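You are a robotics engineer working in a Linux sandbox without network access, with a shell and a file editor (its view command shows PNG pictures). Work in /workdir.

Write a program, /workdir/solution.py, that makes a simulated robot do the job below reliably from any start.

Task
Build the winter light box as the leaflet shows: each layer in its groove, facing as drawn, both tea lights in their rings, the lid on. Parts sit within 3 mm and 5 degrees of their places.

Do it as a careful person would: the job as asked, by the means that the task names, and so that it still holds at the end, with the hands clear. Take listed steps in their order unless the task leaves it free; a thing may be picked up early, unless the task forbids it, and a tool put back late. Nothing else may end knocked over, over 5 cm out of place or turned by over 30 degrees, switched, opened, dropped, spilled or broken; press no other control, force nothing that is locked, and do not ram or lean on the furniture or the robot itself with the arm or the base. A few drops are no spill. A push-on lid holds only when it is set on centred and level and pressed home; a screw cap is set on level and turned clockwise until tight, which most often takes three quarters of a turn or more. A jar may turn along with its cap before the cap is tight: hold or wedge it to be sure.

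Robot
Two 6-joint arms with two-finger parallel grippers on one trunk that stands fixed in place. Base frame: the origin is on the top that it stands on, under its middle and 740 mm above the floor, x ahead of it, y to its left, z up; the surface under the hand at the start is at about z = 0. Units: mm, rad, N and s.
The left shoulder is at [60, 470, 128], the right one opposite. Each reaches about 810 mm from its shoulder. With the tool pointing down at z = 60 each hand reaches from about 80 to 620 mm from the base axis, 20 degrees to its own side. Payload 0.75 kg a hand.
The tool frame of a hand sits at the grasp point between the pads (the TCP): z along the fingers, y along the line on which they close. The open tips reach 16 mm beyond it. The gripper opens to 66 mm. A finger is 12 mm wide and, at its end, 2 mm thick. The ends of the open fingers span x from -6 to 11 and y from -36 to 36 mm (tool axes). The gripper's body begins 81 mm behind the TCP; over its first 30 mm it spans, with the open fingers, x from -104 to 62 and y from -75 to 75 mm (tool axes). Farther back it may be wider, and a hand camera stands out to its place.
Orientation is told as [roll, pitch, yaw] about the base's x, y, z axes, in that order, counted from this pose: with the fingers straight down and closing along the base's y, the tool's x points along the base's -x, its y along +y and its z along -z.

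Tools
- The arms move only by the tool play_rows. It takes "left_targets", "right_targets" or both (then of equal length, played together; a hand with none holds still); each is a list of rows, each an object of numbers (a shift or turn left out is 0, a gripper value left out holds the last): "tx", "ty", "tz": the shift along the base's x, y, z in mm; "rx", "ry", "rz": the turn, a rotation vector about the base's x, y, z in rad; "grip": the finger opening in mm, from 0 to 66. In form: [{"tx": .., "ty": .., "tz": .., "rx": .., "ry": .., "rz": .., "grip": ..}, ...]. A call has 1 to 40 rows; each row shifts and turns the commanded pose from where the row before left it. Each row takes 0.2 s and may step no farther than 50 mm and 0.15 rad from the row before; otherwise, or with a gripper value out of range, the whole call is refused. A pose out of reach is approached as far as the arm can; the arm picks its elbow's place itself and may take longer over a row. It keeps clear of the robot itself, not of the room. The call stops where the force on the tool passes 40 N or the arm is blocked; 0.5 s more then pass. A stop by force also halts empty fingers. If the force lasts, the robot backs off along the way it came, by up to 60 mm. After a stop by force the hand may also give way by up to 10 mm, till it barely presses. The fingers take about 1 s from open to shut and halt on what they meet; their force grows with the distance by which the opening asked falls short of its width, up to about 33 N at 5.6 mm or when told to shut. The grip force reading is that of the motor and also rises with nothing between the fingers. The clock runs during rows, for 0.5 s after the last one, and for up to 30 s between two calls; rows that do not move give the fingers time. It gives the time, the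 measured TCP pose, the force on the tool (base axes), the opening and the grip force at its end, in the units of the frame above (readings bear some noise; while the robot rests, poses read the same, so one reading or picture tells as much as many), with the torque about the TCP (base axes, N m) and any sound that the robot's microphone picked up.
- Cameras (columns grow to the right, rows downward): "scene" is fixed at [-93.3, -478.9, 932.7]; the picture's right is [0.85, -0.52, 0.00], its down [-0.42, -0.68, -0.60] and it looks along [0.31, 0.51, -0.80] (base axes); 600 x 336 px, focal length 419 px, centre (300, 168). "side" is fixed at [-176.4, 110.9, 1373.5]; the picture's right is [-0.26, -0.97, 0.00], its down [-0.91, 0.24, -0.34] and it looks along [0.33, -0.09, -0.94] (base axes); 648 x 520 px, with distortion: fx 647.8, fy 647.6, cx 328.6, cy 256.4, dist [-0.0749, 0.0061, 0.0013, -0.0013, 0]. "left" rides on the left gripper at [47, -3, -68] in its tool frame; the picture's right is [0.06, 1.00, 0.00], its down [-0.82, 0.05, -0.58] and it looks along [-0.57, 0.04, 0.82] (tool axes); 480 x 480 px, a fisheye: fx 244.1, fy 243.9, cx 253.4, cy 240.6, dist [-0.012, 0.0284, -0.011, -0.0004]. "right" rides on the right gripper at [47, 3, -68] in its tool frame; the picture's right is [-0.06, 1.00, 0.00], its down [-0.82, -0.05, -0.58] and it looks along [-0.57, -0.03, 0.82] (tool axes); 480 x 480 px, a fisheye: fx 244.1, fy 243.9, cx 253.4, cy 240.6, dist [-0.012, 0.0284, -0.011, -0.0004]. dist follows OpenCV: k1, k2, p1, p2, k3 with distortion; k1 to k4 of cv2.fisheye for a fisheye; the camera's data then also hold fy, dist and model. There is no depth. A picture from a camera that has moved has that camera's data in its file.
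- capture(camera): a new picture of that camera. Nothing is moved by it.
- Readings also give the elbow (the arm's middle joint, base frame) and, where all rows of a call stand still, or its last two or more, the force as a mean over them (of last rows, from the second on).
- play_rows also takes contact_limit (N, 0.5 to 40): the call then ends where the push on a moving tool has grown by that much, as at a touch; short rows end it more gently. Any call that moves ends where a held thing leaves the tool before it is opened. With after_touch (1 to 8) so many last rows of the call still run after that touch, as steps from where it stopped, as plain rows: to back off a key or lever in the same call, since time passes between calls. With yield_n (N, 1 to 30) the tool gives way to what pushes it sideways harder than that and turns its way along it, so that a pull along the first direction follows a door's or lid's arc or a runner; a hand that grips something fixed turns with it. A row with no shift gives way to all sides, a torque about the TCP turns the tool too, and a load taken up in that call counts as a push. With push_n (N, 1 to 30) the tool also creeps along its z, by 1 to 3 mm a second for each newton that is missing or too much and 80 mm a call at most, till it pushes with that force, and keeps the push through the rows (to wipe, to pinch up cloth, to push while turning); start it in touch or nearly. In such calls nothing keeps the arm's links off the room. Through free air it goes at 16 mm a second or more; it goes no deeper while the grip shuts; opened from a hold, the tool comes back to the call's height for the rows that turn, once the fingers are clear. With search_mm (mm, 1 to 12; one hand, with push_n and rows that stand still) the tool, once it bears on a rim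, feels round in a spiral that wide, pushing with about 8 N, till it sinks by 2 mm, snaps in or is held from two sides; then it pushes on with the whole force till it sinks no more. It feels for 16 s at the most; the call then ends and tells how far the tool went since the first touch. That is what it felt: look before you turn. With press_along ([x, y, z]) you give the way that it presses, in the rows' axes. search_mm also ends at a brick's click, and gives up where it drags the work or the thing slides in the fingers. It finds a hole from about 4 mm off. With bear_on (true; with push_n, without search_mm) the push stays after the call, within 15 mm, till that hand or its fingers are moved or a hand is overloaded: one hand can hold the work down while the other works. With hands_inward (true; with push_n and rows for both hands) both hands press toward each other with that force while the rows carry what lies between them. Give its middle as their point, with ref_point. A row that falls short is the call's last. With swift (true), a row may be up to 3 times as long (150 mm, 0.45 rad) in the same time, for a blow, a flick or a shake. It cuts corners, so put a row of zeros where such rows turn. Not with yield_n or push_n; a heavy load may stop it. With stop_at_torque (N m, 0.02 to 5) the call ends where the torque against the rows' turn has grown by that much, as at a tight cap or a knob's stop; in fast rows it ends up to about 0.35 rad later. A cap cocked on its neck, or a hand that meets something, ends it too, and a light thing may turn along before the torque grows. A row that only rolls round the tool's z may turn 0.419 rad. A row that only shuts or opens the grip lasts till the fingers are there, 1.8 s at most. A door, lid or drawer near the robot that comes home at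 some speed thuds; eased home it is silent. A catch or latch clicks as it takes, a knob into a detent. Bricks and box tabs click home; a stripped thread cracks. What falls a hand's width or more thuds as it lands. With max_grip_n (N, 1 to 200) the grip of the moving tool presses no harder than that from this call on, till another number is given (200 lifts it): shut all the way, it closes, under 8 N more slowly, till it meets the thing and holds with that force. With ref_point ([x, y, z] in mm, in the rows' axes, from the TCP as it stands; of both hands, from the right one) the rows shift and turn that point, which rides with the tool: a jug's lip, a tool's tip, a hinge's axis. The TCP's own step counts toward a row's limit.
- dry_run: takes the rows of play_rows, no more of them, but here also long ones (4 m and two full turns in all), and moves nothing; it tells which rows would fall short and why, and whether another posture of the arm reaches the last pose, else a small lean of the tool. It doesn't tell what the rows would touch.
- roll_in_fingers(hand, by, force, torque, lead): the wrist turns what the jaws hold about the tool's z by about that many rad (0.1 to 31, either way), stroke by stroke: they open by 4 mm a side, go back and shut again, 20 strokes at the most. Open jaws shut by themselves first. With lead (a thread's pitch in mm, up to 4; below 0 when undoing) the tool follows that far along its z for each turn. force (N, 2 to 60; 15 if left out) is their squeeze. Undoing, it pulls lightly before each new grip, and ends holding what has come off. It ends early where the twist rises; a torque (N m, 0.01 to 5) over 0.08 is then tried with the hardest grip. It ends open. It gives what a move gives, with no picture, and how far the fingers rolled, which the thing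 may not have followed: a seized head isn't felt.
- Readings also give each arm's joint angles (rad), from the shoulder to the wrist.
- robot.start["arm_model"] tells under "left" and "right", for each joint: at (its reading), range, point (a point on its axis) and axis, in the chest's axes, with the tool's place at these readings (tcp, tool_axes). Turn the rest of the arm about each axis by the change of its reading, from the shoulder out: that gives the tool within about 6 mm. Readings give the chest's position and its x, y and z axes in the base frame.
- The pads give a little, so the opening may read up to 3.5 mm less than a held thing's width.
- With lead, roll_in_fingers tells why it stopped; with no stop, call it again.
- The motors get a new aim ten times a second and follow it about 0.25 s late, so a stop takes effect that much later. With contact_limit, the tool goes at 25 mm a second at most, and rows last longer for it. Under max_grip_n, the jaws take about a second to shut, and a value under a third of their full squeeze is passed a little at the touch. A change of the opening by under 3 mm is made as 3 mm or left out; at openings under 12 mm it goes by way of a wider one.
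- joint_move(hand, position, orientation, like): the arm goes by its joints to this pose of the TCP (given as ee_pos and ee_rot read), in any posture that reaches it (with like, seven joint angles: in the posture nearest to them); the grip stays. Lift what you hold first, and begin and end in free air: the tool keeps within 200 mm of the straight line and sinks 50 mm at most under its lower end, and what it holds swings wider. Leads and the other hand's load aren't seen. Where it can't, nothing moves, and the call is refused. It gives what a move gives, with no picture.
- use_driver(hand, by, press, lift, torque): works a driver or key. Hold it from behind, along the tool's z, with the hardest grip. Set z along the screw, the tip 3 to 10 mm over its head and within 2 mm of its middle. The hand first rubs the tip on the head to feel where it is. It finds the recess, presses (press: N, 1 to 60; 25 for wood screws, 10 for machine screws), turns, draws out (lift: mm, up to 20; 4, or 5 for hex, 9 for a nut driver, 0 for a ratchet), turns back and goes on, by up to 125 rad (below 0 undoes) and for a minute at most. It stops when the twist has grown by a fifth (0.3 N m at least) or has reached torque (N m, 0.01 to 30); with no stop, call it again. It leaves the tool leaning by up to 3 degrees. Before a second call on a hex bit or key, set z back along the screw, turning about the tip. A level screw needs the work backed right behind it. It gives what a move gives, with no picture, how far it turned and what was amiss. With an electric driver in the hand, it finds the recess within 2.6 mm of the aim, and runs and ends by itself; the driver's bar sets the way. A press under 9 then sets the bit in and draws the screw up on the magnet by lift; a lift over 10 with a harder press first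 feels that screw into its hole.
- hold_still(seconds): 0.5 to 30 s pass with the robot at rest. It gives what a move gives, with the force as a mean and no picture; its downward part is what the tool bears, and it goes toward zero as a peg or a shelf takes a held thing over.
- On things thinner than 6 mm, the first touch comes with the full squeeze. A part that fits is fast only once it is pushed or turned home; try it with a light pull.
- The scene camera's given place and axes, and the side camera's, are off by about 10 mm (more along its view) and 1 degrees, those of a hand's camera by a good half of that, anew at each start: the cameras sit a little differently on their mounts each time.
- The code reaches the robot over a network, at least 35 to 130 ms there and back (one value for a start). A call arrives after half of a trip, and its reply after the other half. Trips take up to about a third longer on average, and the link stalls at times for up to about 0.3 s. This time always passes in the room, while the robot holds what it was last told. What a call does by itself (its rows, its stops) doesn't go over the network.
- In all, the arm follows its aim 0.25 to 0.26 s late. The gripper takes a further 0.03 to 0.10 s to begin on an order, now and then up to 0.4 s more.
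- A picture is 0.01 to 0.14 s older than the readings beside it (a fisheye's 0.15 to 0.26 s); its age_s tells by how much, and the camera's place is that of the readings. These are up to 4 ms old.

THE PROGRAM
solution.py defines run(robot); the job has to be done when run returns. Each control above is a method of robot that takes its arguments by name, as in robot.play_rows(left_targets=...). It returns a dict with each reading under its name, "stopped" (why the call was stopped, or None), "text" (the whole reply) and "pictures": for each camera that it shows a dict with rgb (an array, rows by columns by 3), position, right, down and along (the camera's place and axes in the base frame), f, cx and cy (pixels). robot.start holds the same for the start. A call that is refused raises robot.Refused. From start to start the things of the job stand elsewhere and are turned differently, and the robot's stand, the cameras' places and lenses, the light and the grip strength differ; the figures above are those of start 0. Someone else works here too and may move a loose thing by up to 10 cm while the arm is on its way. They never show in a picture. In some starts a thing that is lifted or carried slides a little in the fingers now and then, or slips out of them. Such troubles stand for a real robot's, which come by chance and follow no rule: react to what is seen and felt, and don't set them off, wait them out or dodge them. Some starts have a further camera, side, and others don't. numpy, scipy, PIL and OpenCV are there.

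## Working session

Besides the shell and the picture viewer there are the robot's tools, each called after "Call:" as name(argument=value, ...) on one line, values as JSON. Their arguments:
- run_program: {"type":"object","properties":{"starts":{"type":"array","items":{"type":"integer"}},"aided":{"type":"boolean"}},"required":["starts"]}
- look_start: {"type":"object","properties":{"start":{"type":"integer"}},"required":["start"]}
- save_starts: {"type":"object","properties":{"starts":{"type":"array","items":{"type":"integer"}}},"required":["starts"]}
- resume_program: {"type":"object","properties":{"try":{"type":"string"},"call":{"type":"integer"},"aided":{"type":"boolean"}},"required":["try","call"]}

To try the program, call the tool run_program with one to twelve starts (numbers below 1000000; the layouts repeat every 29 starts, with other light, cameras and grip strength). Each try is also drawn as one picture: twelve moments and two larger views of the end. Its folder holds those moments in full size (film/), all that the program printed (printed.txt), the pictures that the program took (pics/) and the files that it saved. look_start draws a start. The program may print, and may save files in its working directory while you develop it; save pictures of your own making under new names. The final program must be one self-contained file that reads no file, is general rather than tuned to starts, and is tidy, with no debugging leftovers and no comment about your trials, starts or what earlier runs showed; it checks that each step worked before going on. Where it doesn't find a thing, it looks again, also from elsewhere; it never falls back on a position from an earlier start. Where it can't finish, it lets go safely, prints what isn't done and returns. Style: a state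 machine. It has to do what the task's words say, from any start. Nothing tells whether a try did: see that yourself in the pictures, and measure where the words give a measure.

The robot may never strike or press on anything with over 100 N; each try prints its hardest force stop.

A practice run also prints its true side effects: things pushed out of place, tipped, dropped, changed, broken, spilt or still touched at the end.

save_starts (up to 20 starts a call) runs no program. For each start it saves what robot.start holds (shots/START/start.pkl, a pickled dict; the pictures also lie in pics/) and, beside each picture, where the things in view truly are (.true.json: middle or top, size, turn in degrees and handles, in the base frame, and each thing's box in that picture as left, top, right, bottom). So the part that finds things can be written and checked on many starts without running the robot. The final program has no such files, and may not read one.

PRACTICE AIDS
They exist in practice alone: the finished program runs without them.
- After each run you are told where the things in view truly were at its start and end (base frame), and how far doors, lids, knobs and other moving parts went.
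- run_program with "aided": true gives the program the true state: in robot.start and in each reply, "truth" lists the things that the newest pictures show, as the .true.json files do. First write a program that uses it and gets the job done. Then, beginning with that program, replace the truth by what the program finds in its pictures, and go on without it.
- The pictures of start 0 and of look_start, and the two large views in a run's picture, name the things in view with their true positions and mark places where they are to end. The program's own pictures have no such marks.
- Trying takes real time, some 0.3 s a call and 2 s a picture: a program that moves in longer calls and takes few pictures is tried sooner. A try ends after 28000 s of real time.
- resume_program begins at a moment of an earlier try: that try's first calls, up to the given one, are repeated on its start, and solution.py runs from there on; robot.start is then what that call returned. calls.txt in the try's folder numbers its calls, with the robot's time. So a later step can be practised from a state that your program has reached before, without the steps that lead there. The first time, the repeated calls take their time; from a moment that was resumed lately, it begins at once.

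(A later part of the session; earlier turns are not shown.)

View /workdir/view/m.png

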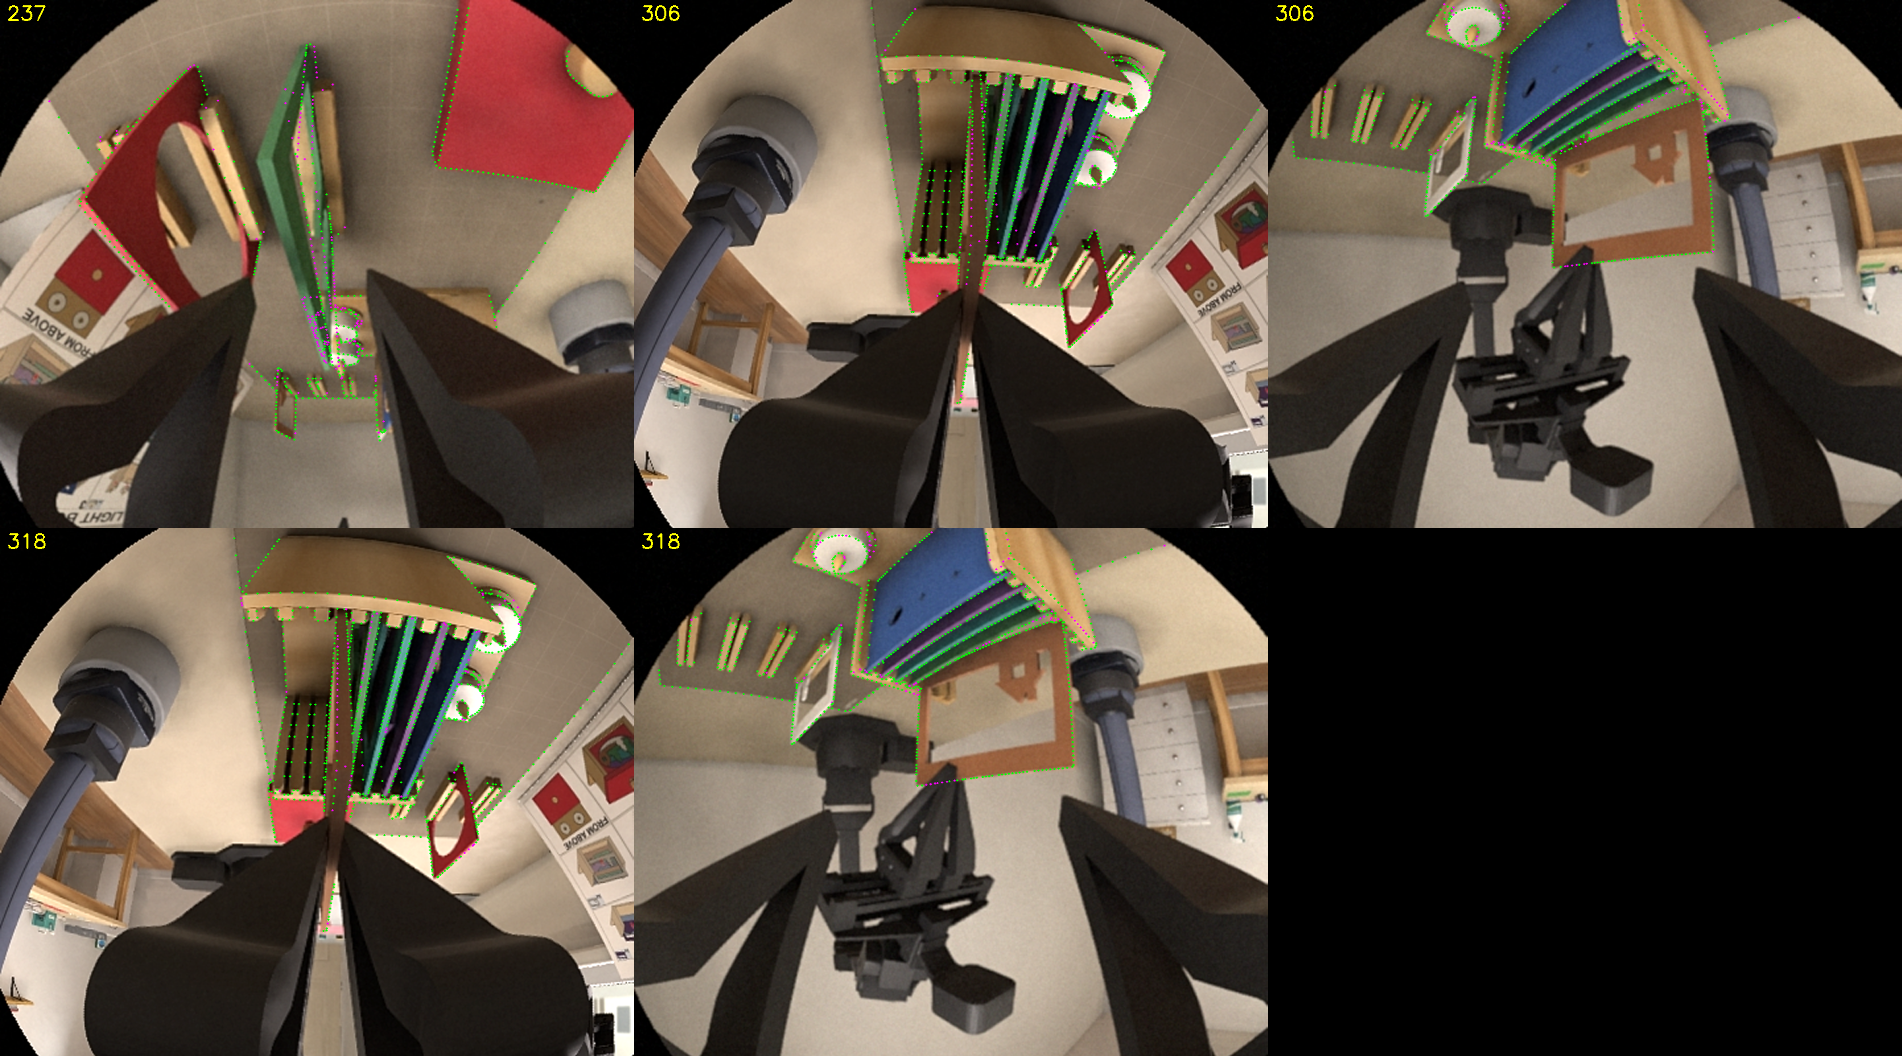

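```bash
cd /workdir && ls && wc -l src/*.py && cat src/00_head.py src/10_geometry.py src/15_arm_model.py src/20_camera.py
```

```text
build.py
cams.pkl
casemove.py
colours.pkl
dev.py
devtail.py
exp1.py
exp2.py
fake.py
finger.pkl
kin.py
lim.py
mont.py
old
pics
pics.py
replay.py
runs
shots
solution.py
src
start0
summ2.py
t1.py
t10.py
t11.py
t12.py
t2.py
t3.py
t4.py
t5.py
t6.py
t7.py
t8.py
t9.py
tr.py
view
views.py
views0.pkl
views0b.pkl
   31 src/00_head.py
   84 src/10_geometry.py
   54 src/15_arm_model.py
  108 src/20_camera.py
  251 src/30_fit.py
  128 src/40_shapes.py
  213 src/50_arm.py
  161 src/60_parts.py
  156 src/70_scene.py
  176 src/75_plan.py
  264 src/80_machine.py
 1626 total
"""Builds the winter light box: two tea lights, seven layers and the lid.

The hand cameras do all the measuring. Wire models of the kit are fitted to their pictures,
which tells where the hands, the case and the held part are. One hand works while the other
watches from the side. A state machine (class Builder) takes each part through the same steps.

Lengths are in mm. The kit's frame and the case's frame have their origin on the table under
the middle of the case, with x toward the leaflet.
"""
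import math
from collections import Counter
from contextlib import suppress
from enum import Enum, auto

import cv2
import numpy as np
from scipy.linalg import block_diag
from scipy.spatial.transform import Rotation

BOARD_TOP, CASE_FLOOR, RING_TOP, CASE_TOP = 6.0, 13.4, 18.5, 107.0
SEAT_LEVEL = 14.0
STANDS = [(3, 200), (53, 200), (103, 200), (153, 200), (53, -200), (103, -200), (153, -200)]
GROOVES = [7.0 - 13 * i for i in range(7)]
GROOVE_WIDTH = 3.8
RINGS = [(54.0, 34.0), (54.0, -34.0)]
LAYER_ORDER = ["blue", "purple", "teal", "green", "brown", "white", "red"]
LID_SEAT = (-32.0, 0.0, 97.0)


class Setback(Exception):
    """A step did not work out."""
# ---------------------------------------------------------------------------
# Poses
# ---------------------------------------------------------------------------
X, Y, Z = np.eye(3)
TOOL_DOWN = np.diag([-1.0, 1.0, -1.0])


def turn(vector):
    return cv2.Rodrigues(np.asarray(vector, float))[0]


def turn_vector(matrix):
    return Rotation.from_matrix(matrix).as_rotvec()


def pose(position=(0, 0, 0), axes=np.eye(3)):
    T = np.eye(4)
    T[:3, :3], T[:3, 3] = axes, position
    return T


def flat_pose(x, y, yaw, z=0.0):
    return pose((x, y, z), turn(Z * yaw))


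def inverse(T):
    return pose(-T[:3, :3].T @ T[:3, 3], T[:3, :3].T)


def apply(T, points):
    return np.asarray(points, float) @ T[:3, :3].T + T[:3, 3]


def nudged(T, delta):
    """T shifted and turned in its own axes."""
    return T @ pose(delta[:3], turn(delta[3:]))


def offset(T0, T1):
    """The delta with nudged(T0, delta) == T1."""
    D = inverse(T0) @ T1
    return np.r_[D[:3, 3], turn_vector(D[:3, :3])]


def yaw_of(T):
    return math.atan2(T[1, 0], T[0, 0])


def tilt_of(T):
    return math.acos(min(1.0, T[2, 2]))


def wrap(angle, period=2 * math.pi):
    return (angle + period / 2) % period - period / 2


def spread(shift, degrees):
    """Covariance of a pose delta from its standard deviations in mm and degrees."""
    return np.diag(np.r_[np.broadcast_to(shift, 3), np.radians(np.broadcast_to(degrees, 3))] ** 2)


def about(point, axes, cov):
    """A covariance given about a point and for other axes, told for the pose that they belong to."""
    carry = np.block([[axes, np.cross(point, axes.T).T], [np.zeros((3, 3)), axes]])
    return carry @ cov @ carry.T


def unit(v):
    return v / (np.linalg.norm(v, axis=-1, keepdims=True) + 1e-12)


def effort(T0, T1):
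    """The size of a move in mm, with a turn counted as the way of a point 250 mm out."""
    delta = offset(T0, T1)
    return max(np.linalg.norm(delta[:3]), 250 * np.linalg.norm(delta[3:]))


def raised(T, height):
    return pose(Z * height) @ T


def tool_axes(yaw, tilt):
    """The tool facing `yaw` degrees from ahead, its fingers `tilt` degrees forward from straight down."""
    return turn(Z * math.radians(yaw)) @ turn(Y * math.radians(-tilt)) @ TOOL_DOWN
# ---------------------------------------------------------------------------
# The arms' geometry
# ---------------------------------------------------------------------------
JOINT_LOW = np.array([-3.054, -1.815, 0.035, -3.054, -1.833, -3.054])
JOINT_HIGH = np.array([3.054, 1.222, 3.107, 3.054, 2.199, 3.054])
JOINT_READINGS = [0, 1, 3, 4, 5, 6]
LINKS = np.array([[0, 0, 0], [0, 0, 0], [59.55, 0, 300], [0, 0, 200], [0, 0, 100], [0, 0, 100]])
TOOL_LENGTH, WRIST_LENGTH, FOREARM = 99.7, 199.7, 300.0
UPPER_ARM, ELBOW_CRANK = math.hypot(59.55, 300), math.atan2(59.55, 300)


class Posture:
    """An arm's joints, with the places of its axes and of its tool."""

    def __init__(self, side, q):
        self.side, self.q = side, np.asarray(q, float)
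        R, p = np.eye(3), shoulder(side)
        self.axes, self.joints = np.zeros((6, 3)), np.zeros((6, 3))
        for j, axis in enumerate((-side * Z, Y, Y, -side * Z, Y, -side * Z)):
            p = p + R @ LINKS[j]
            self.axes[j], self.joints[j] = R @ axis, p
            R = R @ turn(axis * self.q[j])
        self.tool = pose(p + TOOL_LENGTH * R[:, 2], R)

    def slopes(self):
        """How the tool moves with each joint, in the tool's axes."""
        R = self.tool[:3, :3]
        return np.vstack([R.T @ np.cross(self.axes, self.tool[:3, 3] - self.joints).T, R.T @ self.axes.T])

    def weight_torques(self):
        """The torques (N m) with which the arm's weight pulls at the joints."""
        places = np.vstack([(self.joints[1:5] + self.joints[2:6]) / 2, apply(self.tool, (-10, 0, -110))])
        weights = 0.00981 * np.array([0.8, 0.35, 0.35, 0.2, 0.7])
        return np.array([self.axes[j] @ np.cross(weights[max(j - 1, 0):] @ (places[max(j - 1, 0):] - self.joints[j]), -Z)
                         for j in range(6)])


def shoulder(side):
    return np.array([60.0, 470.0 * side, 128.0])


def joints_for(side, T, margin=0.0):
    """The joint angles (elbow up) that put the tool at T, or None if they come too near a limit."""
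    x, y, z = T[:3, 3] - WRIST_LENGTH * T[:3, 2] - shoulder(side)
    out = math.hypot(x, y)
    cosine = (out * out + z * z - UPPER_ARM ** 2 - FOREARM ** 2) / (2 * UPPER_ARM * FOREARM)
    if abs(cosine) > math.cos(4 * margin):
        return None
    swing, bend = math.atan2(y, x), math.acos(cosine)
    upper = math.atan2(out, z) - math.atan2(FOREARM * math.sin(bend), UPPER_ARM + FOREARM * math.cos(bend))
    W = (turn(Z * swing) @ turn(Y * (upper + bend))).T @ T[:3, :3]
    q = np.array([-side * swing, upper - ELBOW_CRANK, bend + ELBOW_CRANK, -side * math.atan2(W[1, 2], W[0, 2]),
                  math.acos(np.clip(W[2, 2], -1, 1)), -side * math.atan2(W[2, 1], -W[2, 0])])
    return q if np.all(q > JOINT_LOW + margin) and np.all(q < JOINT_HIGH - margin) else None
# ---------------------------------------------------------------------------
# Pictures
# ---------------------------------------------------------------------------
FISHEYE_RADIUS = 272
# A tint is the logarithm of red over green, of blue over green and, scaled down, of the brightness.
TINTS = {"board": (0.10, -0.17, 0.69), "wood": (0.21, -0.38, 0.71), "white": (0.04, -0.08, 0.77),
         "blue": (-0.15, 0.22, 0.68), "purple": (0.21, 0.19, 0.72), "teal": (-0.35, -0.07, 0.69),
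         "green": (-0.22, -0.29, 0.72), "brown": (0.25, -0.24, 0.68), "red": (0.60, -0.03, 0.67),
         "scarlet": (0.90, 0.05, 0.70)}


def tint_of(rgb):
    level = np.log(rgb + 12)
    return np.stack([level[..., 0] - level[..., 1], level[..., 2] - level[..., 1], 0.15 * level.mean(-1)], -1)


def likeness(tints, colour):
    """How well tints match a named colour, from 0 to 1; strong colours are allowed to vary more."""
    width = 0.04 + 0.25 * math.dist(TINTS[colour], TINTS["board"])
    return 1 / (1 + (((tints - TINTS[colour]) / width) ** 2).sum(-1))


class Picture:
    """One camera picture with its lens model and the maps that fitting needs."""
    BINS = 8

    def __init__(self, data):
        self.rgb = np.asarray(data["rgb"]).astype(np.float32)
        self.height, self.width = self.rgb.shape[:2]
        self.focal = np.array([data["f"], data.get("fy", data["f"])], float)
        self.centre = np.array([data["cx"], data["cy"]], float)
        self.dist = np.asarray(data.get("dist", np.zeros(5)), float)
        self.fisheye = data.get("model") == "fisheye"
        u, _, vt = np.linalg.svd(np.array([data["right"], data["down"], data["along"]], float).T)
        self.stated = pose(data["position"], u @ vt)
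        self.smooth = cv2.GaussianBlur(self.rgb, (0, 0), 0.7)
        self.tints = tint_of(cv2.GaussianBlur(self.rgb, (0, 0), 1.0))
        self.usable = np.zeros((self.height, self.width), np.uint8)
        self.usable[3:-3, 3:-3] = 1
        if self.fisheye:
            v, u = np.indices(self.usable.shape)
            self.usable[np.hypot(u - self.centre[0], v - self.centre[1]) > FISHEYE_RADIUS] = 0
        self._edge_maps = {}

    def project(self, q):
        """Pixels of points in the camera's axes."""
        k = self.dist
        if self.fisheye:
            r = np.hypot(q[..., 0], q[..., 1]) + 1e-9
            t = np.minimum(np.arctan2(r, q[..., 2]), 1.6)
            t2 = t * t
            m = q[..., :2] * (t * (1 + t2 * (k[0] + t2 * (k[1] + t2 * (k[2] + t2 * k[3])))) / r)[..., None]
        else:
            m = np.clip(q[..., :2] / np.maximum(q[..., 2:], 1e-3), -1.5, 1.5)
            x, y = m[..., 0], m[..., 1]
            r2 = x * x + y * y
            g = 1 + r2 * (k[0] + r2 * (k[1] + r2 * k[4]))
            m = np.stack([x * g + 2 * k[2] * x * y + k[3] * (r2 + 2 * x * x),
                          y * g + k[2] * (r2 + 2 * y * y) + 2 * k[3] * x * y], -1)
        return m * self.focal + self.centre

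    def project_slope(self, q):
        """Pixels, and how they change with the points."""
        uv = self.project(q)
        return uv, np.stack([(self.project(q + 0.01 * e) - uv) * 100 for e in (X, Y, Z)], -1)

    def rays(self, uv):
        """Unit directions of pixels in the camera's axes."""
        uv = np.asarray(uv, float).reshape(-1, 1, 2)
        K = np.array([[self.focal[0], 0, self.centre[0]], [0, self.focal[1], self.centre[1]], Z])
        m = (cv2.fisheye.undistortPoints if self.fisheye else cv2.undistortPoints)(uv, K, self.dist)
        return unit(np.c_[m.reshape(-1, 2), np.ones(len(m))])

    def lookup(self, image, uv):
        """Nearest pixels of a map; points outside the picture take its border."""
        return image[np.clip(np.rint(uv[..., 1]), 0, self.height - 1).astype(int),
                     np.clip(np.rint(uv[..., 0]), 0, self.width - 1).astype(int)]

    def sees(self, uv):
        return self.lookup(self.usable, uv) > 0

    def profiles(self, uv, normal, reach):
        """Colour change along short lines across edges: steps, strength, signed change."""
        steps = np.arange(-reach - 0.5, reach + 0.6, 0.5)
        along = normal[:, ::-1] * [1, -1]
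        line = uv[:, None] + normal[:, None] * steps[None, :, None]
        colour = sum(cv2.remap(self.smooth, (line + k * along[:, None]).astype(np.float32), None,
                               cv2.INTER_CUBIC, borderMode=cv2.BORDER_REPLICATE) for k in (-1.2, 0, 1.2)) / 3
        change = colour[:, 2:] - colour[:, :-2]
        strength = np.linalg.norm(change, axis=2) * self.sees(line[:, 1:-1])
        return steps[1:-1], strength, colour[:, 1:-1]

    def edge_maps(self, blur):
        """For each edge direction, how near each pixel is to an edge of that direction."""
        if "sharp" not in self._edge_maps:
            level = np.log(cv2.GaussianBlur(self.rgb, (0, 0), 1.0) + 25)
            gx, gy = (cv2.Sobel(level, cv2.CV_32F, i, 1 - i, scale=0.125) for i in (1, 0))
            xx, yy, xy = (gx * gx).sum(2), (gy * gy).sum(2), (gx * gy).sum(2)
            size = np.sqrt(np.hypot(xx - yy, 2 * xy)) * self.usable
            size = size * size / (size * size + 0.05 ** 2)
            angle = np.arctan2(2 * xy, xx - yy)
            self._edge_maps["sharp"] = [size * np.maximum(np.cos(angle - 2 * np.pi * b / self.BINS), 0) ** 4
                                        for b in range(self.BINS)]
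        if blur not in self._edge_maps:
            maps = np.stack([cv2.GaussianBlur(m.astype(np.float32), (0, 0), blur)
                             for m in self._edge_maps["sharp"]], -1)
            self._edge_maps[blur] = np.sqrt(maps)
        return self._edge_maps[blur]
```

```bash
cd /workdir && cat src/30_fit.py src/40_shapes.py
```

```text
# ---------------------------------------------------------------------------
# Fitting wire models to pictures
# ---------------------------------------------------------------------------
class Shape:
    """Points along a thing's edges, boxes that stand for its bulk, and patches of known colour."""

    def __init__(self):
        self.points, self.tangents = np.zeros((0, 3)), np.zeros((0, 3))
        self.faces = np.zeros((0, 2, 3))
        self.boxes = np.zeros((0, 2, 3))
        self.rounds, self.patches = [], []

    def add(self, points, tangents, faces=0.0):
        self.points = np.vstack([self.points, points])
        self.tangents = np.vstack([self.tangents, np.broadcast_to(tangents, (len(points), 3))])
        self.faces = np.vstack([self.faces, np.broadcast_to(faces, (len(points), 2, 3))])

    def line(self, a, b, step, faces=0.0):
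        """A straight edge; faces are the normals of the two faces at it, each times its width."""
        a, b = np.array(a, float), np.array(b, float)
        count = max(1, round(math.dist(a, b) / step))
        self.add(a + np.outer((np.arange(count) + 0.5) / count, b - a), unit(b - a), faces)

    def path(self, corners, step):
        for a, b in zip(corners, corners[1:]):
            self.line(a, b, step)

    def circle(self, centre, radius, count):
        a = np.arange(count) * 2 * np.pi / count
        self.add(centre + radius * np.c_[np.cos(a), np.sin(a), 0 * a], np.c_[-np.sin(a), np.cos(a), 0 * a])

    def box(self, a, b):
        self.boxes = np.vstack([self.boxes, [[np.minimum(a, b), np.maximum(a, b)]]])

    def block(self, a, b, step):
        """A box with its twelve edges."""
        self.box(a, b)
        middle, half = np.add(a, b) / 2, np.diag(np.abs(np.subtract(b, a)) / 2)
        for along, u, v in (np.roll(half, k, 0) for k in range(3)):
            for i, j in ((1, 1), (1, -1), (-1, 1), (-1, -1)):
                faces = 2 * np.array([i * unit(u) * v.sum(), j * unit(v) * u.sum()])
                self.line(middle + i * u + j * v - along, middle + i * u + j * v + along, step, faces)

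    def turned(self, profile, count):
        """A convex body about the z axis, from (radius, height) pairs; only its outline shows."""
        a = np.arange(72) * 2 * np.pi / 72
        self.rounds.append((np.vstack([np.c_[r * np.cos(a), r * np.sin(a), z + 0 * a] for r, z in profile]), count))

    def patch(self, points, colour, weight):
        """Points that have this colour or, with a negative weight, that do not."""
        self.patches.append((np.array(points, float), colour, weight))

    def edges_from(self, eye):
        """The edge points, and their directions, that can be told apart from this place."""
        back = eye - self.points
        widths = np.einsum("nij,nj->ni", self.faces, back) / (back * back).sum(1, keepdims=True)
        keep = (widths.min(1) <= 0) & (widths.max(1) >= 0) | (widths.min(1) > 0.012)
        points, tangents = [self.points[keep]], [self.tangents[keep]]
        for vertices, count in self.rounds:
            rays = unit(vertices - eye)
            ahead = unit(rays.mean(0))
            right = unit(np.cross(ahead, (0.36, 0.48, 0.8)))
            flat = rays @ np.c_[right, np.cross(ahead, right)] / np.maximum(rays @ ahead, 0.02)[:, None]
            ring = vertices[cv2.convexHull((1000 * flat).astype(np.float32), returnPoints=False).ravel()]
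            sides = np.roll(ring, -1, 0) - ring
            lengths = np.linalg.norm(sides, axis=1)
            ends = np.cumsum(lengths)
            at = (np.arange(count) + 0.5) / count * ends[-1]
            side = np.searchsorted(ends, at)
            tangents.append(unit(sides)[side])
            points.append(ring[side] + tangents[-1] * (at - ends[side] + lengths[side])[:, None])
        return np.vstack(points), np.vstack(tangents)

    def hides(self, eye, points, margin):
        """Which of the points lie behind this shape (all in its own axes)."""
        if not len(self.boxes):
            return np.zeros(len(points), bool)
        ray = points - eye
        ray = 1 / np.where(np.abs(ray) < 1e-9, 1e-9, ray)
        low = (self.boxes[:, 0] - margin - eye) * ray[:, None]
        high = (self.boxes[:, 1] + margin - eye) * ray[:, None]
        enter, leave = np.minimum(low, high).max(2), np.maximum(low, high).min(2)
        return ((enter < leave) & (enter < 1) & (leave > 0)).any(1)


class Node:
    """A pose to be estimated, of a thing (with a shape) or of a camera (with a picture).

    It is given relative to its parent node, or to the base frame if it has none."""

    def __init__(self, T, cov=None, shape=None, picture=None, parent=None):
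        self.T, self.cov, self.shape, self.picture, self.parent = T, cov, shape, picture, parent

    @property
    def world(self):
        return self.T if self.parent is None else self.parent.world @ self.T

    def chain(self):
        return [self] + (self.parent.chain() if self.parent else [])


def point_slopes(node, world_points):
    """How points that ride on a node move with that node's delta, in base axes."""
    T = node.world
    R, arm = T[:3, :3], world_points - T[:3, 3]
    return np.concatenate([np.broadcast_to(R, (len(arm), 3, 3)),
                           np.cross(R.T[None], arm[:, None]).transpose(0, 2, 1)], 2)


def in_view(camera, thing, points, others):
    """Which points of a thing (in its own axes) the camera can see, and their pixels."""
    eye = camera.world[:3, 3]
    uv = camera.picture.project(apply(inverse(camera.world) @ thing.world, points))
    keep = camera.picture.sees(uv)
    for other in [thing] + [o for o in others if o is not thing]:
        if keep.any():
            into = inverse(other.world)
            keep[keep] = ~other.shape.hides(apply(into, eye), apply(into @ thing.world, points[keep]), -0.15)
    return keep, uv


class Sighting:
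    """The edge points of one thing that one camera should see."""

    def __init__(self, camera, thing, others=()):
        self.camera, self.thing = camera, thing
        eye = apply(inverse(thing.world), camera.world[:3, 3])
        points, tangents = thing.shape.edges_from(eye)
        keep, uv = in_view(camera, thing, points, others)
        keep = np.flatnonzero(keep & (np.linalg.norm(np.cross(tangents, unit(points - eye)), axis=1) > 0.15))
        keep = keep[np.unique(uv[keep] // 3 @ (1, 1000), return_index=True)[1]]
        self.points, self.tangents = points[keep], tangents[keep]
        self.hit = np.zeros(len(keep), bool)

    def linearise(self, free):
        """Pixels, edge normals and the pixels' slopes for the deltas of the free nodes."""
        view = inverse(self.camera.world)
        world = apply(self.thing.world, self.points)
        uv, slope = self.camera.picture.project_slope(apply(view, world))
        slope = slope @ view[:3, :3]
        along = unit(np.einsum("nij,nj->ni", slope, self.tangents @ self.thing.world[:3, :3].T))
        J = np.zeros((len(uv), 2, 6 * len(free)))
        for i, node in enumerate(free):
            sign = (node in self.thing.chain()) - (node in self.camera.chain())
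            if sign:
                J[:, :, 6 * i:6 * i + 6] = sign * slope @ point_slopes(node, world)
        return uv, along[:, ::-1] * [-1, 1], J


def sweep(camera, shape, places, others, count):
    """Roughest fit: the few flat poses (x, y, yaw, z) at which the shape's colours match best."""
    picture, view = camera.picture, inverse(camera.world)
    for other in others:
        into = inverse(other.world)
        places = places[~other.shape.hides(apply(into, camera.world[:3, 3]), apply(into, places[:, [0, 1, 3]] + 15 * Z), 0)]
    x, y, yaw, z = places.T
    cos, sin, score = np.cos(yaw), np.sin(yaw), np.zeros(len(places))
    for points, colour, weight in shape.patches:
        match = (likeness(picture.tints, colour) - 0.3) * picture.usable * weight / len(points)
        for a, b, c in points:
            score += picture.lookup(match, picture.project(apply(view, np.c_[x + a * cos - b * sin, y + a * sin + b * cos, z + c])))
    for _ in range(count if len(places) else 0):
        best = score.argmax()
        if score[best] < 0.1:
            break
        yield flat_pose(*places[best])
        score[np.hypot(x - x[best], y - y[best]) < 30] = 0


def grid(*axes):
    return np.stack(np.meshgrid(*axes), -1).reshape(-1, len(axes)).astype(float)


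WIDE_SEARCH, FINE_SEARCH = ((6, 1200), (3, 600), (1.5, 400)), ((3, 300), (1.5, 200))


def search(node, sightings, rounds=WIDE_SEARCH):
    """Coarse fit: tries poses of one node from its prior and moves it to the best one."""
    sightings = [s for s in sightings if len(s.points)]
    if not sightings:
        return
    rng = np.random.default_rng(0)
    root = np.linalg.cholesky(node.cov + 1e-12 * np.eye(6))
    parts = []
    for s in sightings:
        uv, normal, J = s.linearise([node])
        pick = rng.permutation(len(uv))[:max(40, 500 * len(uv) // sum(len(k.points) for k in sightings))]
        bins = np.rint(np.arctan2(normal[:, 1], normal[:, 0]) / np.pi * Picture.BINS).astype(int) % Picture.BINS
        parts.append((s.camera.picture, uv[pick], bins[pick], J[pick] @ root))
    seeds, width = np.zeros((1, 6)), 1.1
    for blur, count in rounds:
        for _ in range(3):
            tries = np.vstack([seeds, seeds[rng.integers(len(seeds), size=count)] + width * rng.normal(size=(count, 6))])
            score, total = 0.0, 0
            for picture, uv, bins, J in parts:
                at = uv + (tries @ J.reshape(-1, 6).T).reshape(len(tries), -1, 2)
                u = np.clip(at[..., 0] + 0.5, 0, picture.width - 1).astype(int)
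                v = np.clip(at[..., 1] + 0.5, 0, picture.height - 1).astype(int)
                score, total = score + picture.edge_maps(blur)[v, u, bins].sum(1), total + len(uv)
            score = score / total - 0.0015 * (tries ** 2).sum(1)
            seeds, width = tries[np.argsort(-score)[:25]], width * 0.68
    node.T = nudged(node.T, root @ seeds[0])


def refine(free, sightings, priors=None, widths=(3.0, 2.0, 1.3, 0.9, 0.7, 0.7)):
    """Fine fit: pulls the models' edges onto the pictures' edges.

    Moves the free nodes and returns their covariance. Each sighting's `hit` then tells which of
    its points lie on an edge."""
    priors = priors or [n.T for n in free]
    stiffness = block_diag(*[np.linalg.inv(n.cov + 1e-12 * np.eye(6)) for n in free])
    information = stiffness
    sightings = [s for s in sightings if len(s.points)]
    for width in widths:
        rows, found, worth = [], [], []
        for s in sightings:
            uv, normal, J = s.linearise(free)
            steps, strength, colour = s.camera.picture.profiles(uv, normal, math.ceil(2.5 * width + 1))
            before, here, after = strength[:, :-2], strength[:, 1:-1], strength[:, 2:]
            contrast = here / (colour[:, 1:-1].mean(2) + 25)
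            peak = (here > before) & (here >= after) & (before > 0) & (after > 0)
            found.append(steps[1:-1] + 0.25 * (before - after) / np.minimum(before - 2 * here + after, -1e-6))
            worth.append(peak * contrast ** 2 / (contrast ** 2 + 0.07 ** 2))
            rows.append(np.einsum("ni,nij->nj", normal, J))
        if not rows:
            break
        A, found, worth = np.vstack(rows), np.vstack(found), np.vstack(worth)
        away = np.concatenate([offset(p, n.T) for p, n in zip(priors, free)])
        delta = np.zeros(len(away))
        for _ in range(5):
            gap = np.where(worth > 0, found - (A @ delta)[:, None], 0)
            share = worth * np.exp(-0.5 * (gap / width) ** 2)
            share /= share.sum(1, keepdims=True) + 0.15
            weight = share.sum(1) / (2.0 * width) ** 2
            pull = (share * gap).sum(1) / (2.0 * width) ** 2
            information = stiffness + (A.T * weight) @ A
            delta += np.linalg.solve(information, A.T @ pull - stiffness @ (away + delta))
        for i, node in enumerate(free):
            node.T = nudged(node.T, delta[6 * i:6 * i + 6])
        first = 0
        for s in sightings:
            part = slice(first, first + len(s.points))
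            s.hit = (worth[part] * (np.abs(gap[part]) < 0.9)).max(1) > 0.3
            first = part.stop
    return np.linalg.inv(information)


def support(sightings, things):
    """The share of these things' edge points that were found in the pictures."""
    hits = [s.hit for s in sightings if s.thing in things]
    return sum(h.sum() for h in hits) / max(sum(map(len, hits)), 25)
# ---------------------------------------------------------------------------
# Shapes of the kit's parts and of the robot
# ---------------------------------------------------------------------------
def kit_shape():
    s = Shape()
    s.path([(x, y, BOARD_TOP) for x, y in ((-107, -330), (-107, 330), (192.5, 330), (192.5, -330), (-107, -330))], 12)
    for x, y in STANDS:
        for k in (1, -1):
            s.block((x + 2.05 * k, y - 44.9, 0), (x + 9.85 * k, y + 44.9, 21.75), 9)
    s.patch([(x + k, y + u, 22) for x, y in STANDS for k in (-6, 6) for u in (-30, 0, 30)], "wood", 0.5)
    s.patch([(x, y + u, z) for x, y in STANDS for u in (-50, 0, 50) for z in (30, 92)], "board", -0.5)
    s.patch([(x, y, 6) for x in (-90, 115, 170) for y in (-305, -100, -50, 0, 50, 100, 305)], "board", 0.5)
    s.patches += CASE.patches
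    above = s.points[:, 2] >= BOARD_TOP
    s.points, s.tangents, s.faces = s.points[above], s.tangents[above], s.faces[above]
    return s


def case_shape():
    s = Shape()
    s.box((-80, -70, BOARD_TOP), (80, 70, CASE_FLOOR))
    s.line((-80, -58, CASE_FLOOR), (-80, 58, CASE_FLOOR), 6)
    s.line((80, -70, CASE_FLOOR), (80, 70, CASE_FLOOR), 6)
    flanks = [-80] + [x + k * GROOVE_WIDTH / 2 for x in sorted(GROOVES) for k in (-1, 1)] + [16]
    for k in (1, -1):
        outside, bottom, face = 70 * k, 64 * k, 58.5 * k
        s.box((-80, face, CASE_FLOOR), (16, outside, CASE_TOP - 4))
        s.box((-80, bottom, CASE_FLOOR), (16, outside, CASE_TOP))
        s.line((18, outside, CASE_FLOOR), (80, outside, CASE_FLOOR), 5)
        s.line((-80, outside, CASE_TOP), (16, outside, CASE_TOP), 4)
        for x in (-80, 16):
            s.line((x, outside, CASE_FLOOR), (x, outside, CASE_TOP), 6)
            s.line((x, face, CASE_FLOOR), (x, face, CASE_TOP - 4), 6)
            s.line((x, outside, CASE_TOP), (x, bottom, CASE_TOP), 3)
        for a, b in zip(flanks[::2], flanks[1::2]):
            s.path([(a + 2, bottom, CASE_TOP), (a + 2, face, CASE_TOP),
                    (b - 2, face, CASE_TOP), (b - 2, bottom, CASE_TOP)], 2.7)
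        for x in flanks[1:-1]:
            s.line((x, face, CASE_FLOOR + 5), (x, face, CASE_TOP - 5), 12)
        for x in GROOVES:
            s.line((x - 2.5, bottom, CASE_TOP), (x + 2.5, bottom, CASE_TOP), 2.5)
    for x, y in RINGS:
        for radius in (19.9, 23.4):
            s.circle(np.array([x, y, RING_TOP]), radius, 24)
    s.patch(np.vstack([grid((-70, -30, 10), (-64, 64), (30, 65, 100)), grid((26, 72), (-62, 0, 62), [14])]), "wood", 1.0)
    s.patch(np.vstack([grid((-70, -20, 30, 70), (-86, 86), [6]), grid((-96, 96), (-60, 0, 60), [6])]), "wood", -0.5)
    return s


def layer_shape():
    s = Shape()
    s.block((-1.45, -62.85, -45.85), (1.45, 62.85, 45.85), 2.5)
    return s


def light_shape():
    s = Shape()
    s.turned([(18.75, 0), (18.75, 17.7)], 70)
    s.circle(17.7 * Z, 18.75, 50)
    s.turned([(2.6, 17.7), (4.45, 24.2), (1, 37)], 24)
    s.box((-17, -8, 0), (17, 8, 17.5))
    s.box((-8, -17, 0), (8, 17, 17.5))
    s.box((-2, -2, 17), (2, 2, 31))
    around = np.array([apply(flat_pose(0, 0, k * math.pi / 5), X) for k in range(10)])
    s.patch(13 * around + 18 * Z, "white", 1.0)
    s.patch(27 * around + 10 * Z, "white", -1.0)
    s.patch([22 * Z], "wood", 0.5)
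    return s


def lid_shape():
    s = Shape()
    s.block((-51.8, -73.7, 0), (51.8, 73.7, 12.75), 3)
    s.turned([(6.9, 18.2), (10.6, 20.7), (10.6, 32.8), (7.4, 34.8), (0.1, 36)], 40)
    s.box((-7, -7, 12), (7, 7, 34))
    s.patch(grid((-44, 44), (-66, -22, 22, 66), [13]), "scarlet", 1.0)
    s.patch(np.vstack([grid((-63, 63), (-60, 0, 60), [8]), grid((-40, 40), (-85, 85), [8])]), "scarlet", -0.5)
    return s


def boxes_shape(*boxes):
    s = Shape()
    for a, b in boxes:
        s.box(a, b)
    return s


def finger_points(opening, *edges):
    """Edges of one finger, measured from its pad, as pairs of end points on both fingers."""
    return [(np.array(edges) + Y * opening / 2) * (1, k, 1) for k in (1, -1)]


def finger_shape(opening):
    """The finger edges that the hand's own camera sees."""
    s = Shape()
    for edges in finger_points(opening, ((6, 0.02, 17.79), (-1, -0.07, 17.63)), ((-2.94, 0.15, 15), (-27.39, 7.03, -52)),
                               ((8.12, 2.59, 16), (16.45, 21.1, -26)), ((-1.49, 2.68, -8), (-16.76, 6.93, -50))):
        for (a, b), step in zip(edges, (1.2, 3, 2.3, 4.5)):
            s.line(a, b, step)
    return s


def finger_hulls(opening):
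    """Points around the bulk of each finger."""
    share = np.linspace(0, 1, 7)[:, None, None]
    return [(edges[:, 0] * (1 - share) + edges[:, 1] * share).reshape(-1, 3)
            for edges in finger_points(opening, ((-2, 0, 17.7), (-29, 7.4, -56)), ((7.7, 0, 17.7), (22, 7.4, -56)),
                                       ((-2, 2, 17.7), (-29, 32, -56)), ((7.8, 2, 17.7), (22, 34, -56)))]


def hand_shape():
    """The hand behind its fingers: rail, camera, housing and wrist."""
    s = Shape()
    s.block((-30, -77, -108), (28, 77, -78), 12)
    s.block((28, -11, -94), (66, 11, -62), 12)
    s.block((-108, -32, -150), (-30, 32, -100), 14)
    s.block((-33, -33, -230), (33, 33, -108), 22)
    s.line((0, -77, -78), (0, 77, -78), 12)
    return s


CASE, LAYER, LIGHT, LID, HAND = case_shape(), layer_shape(), light_shape(), lid_shape(), hand_shape()
KIT = kit_shape()
LEAFLET = boxes_shape(((0, -245, 0), (80, 245, 295)))
LEAFLET_POSE = pose((207, 0, 0), turn(Y * math.radians(25)))
TRUNK = boxes_shape(((-120, -45, 0), (40, 45, 900)), *[((60 - r, y - r, 0), (60 + r, y + r, top))
                                                       for y in (470, -470) for r, top in ((90, 25), (55, 190))])
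LINK = boxes_shape(((-42, -42, -40), (42, 42, 340)))
```

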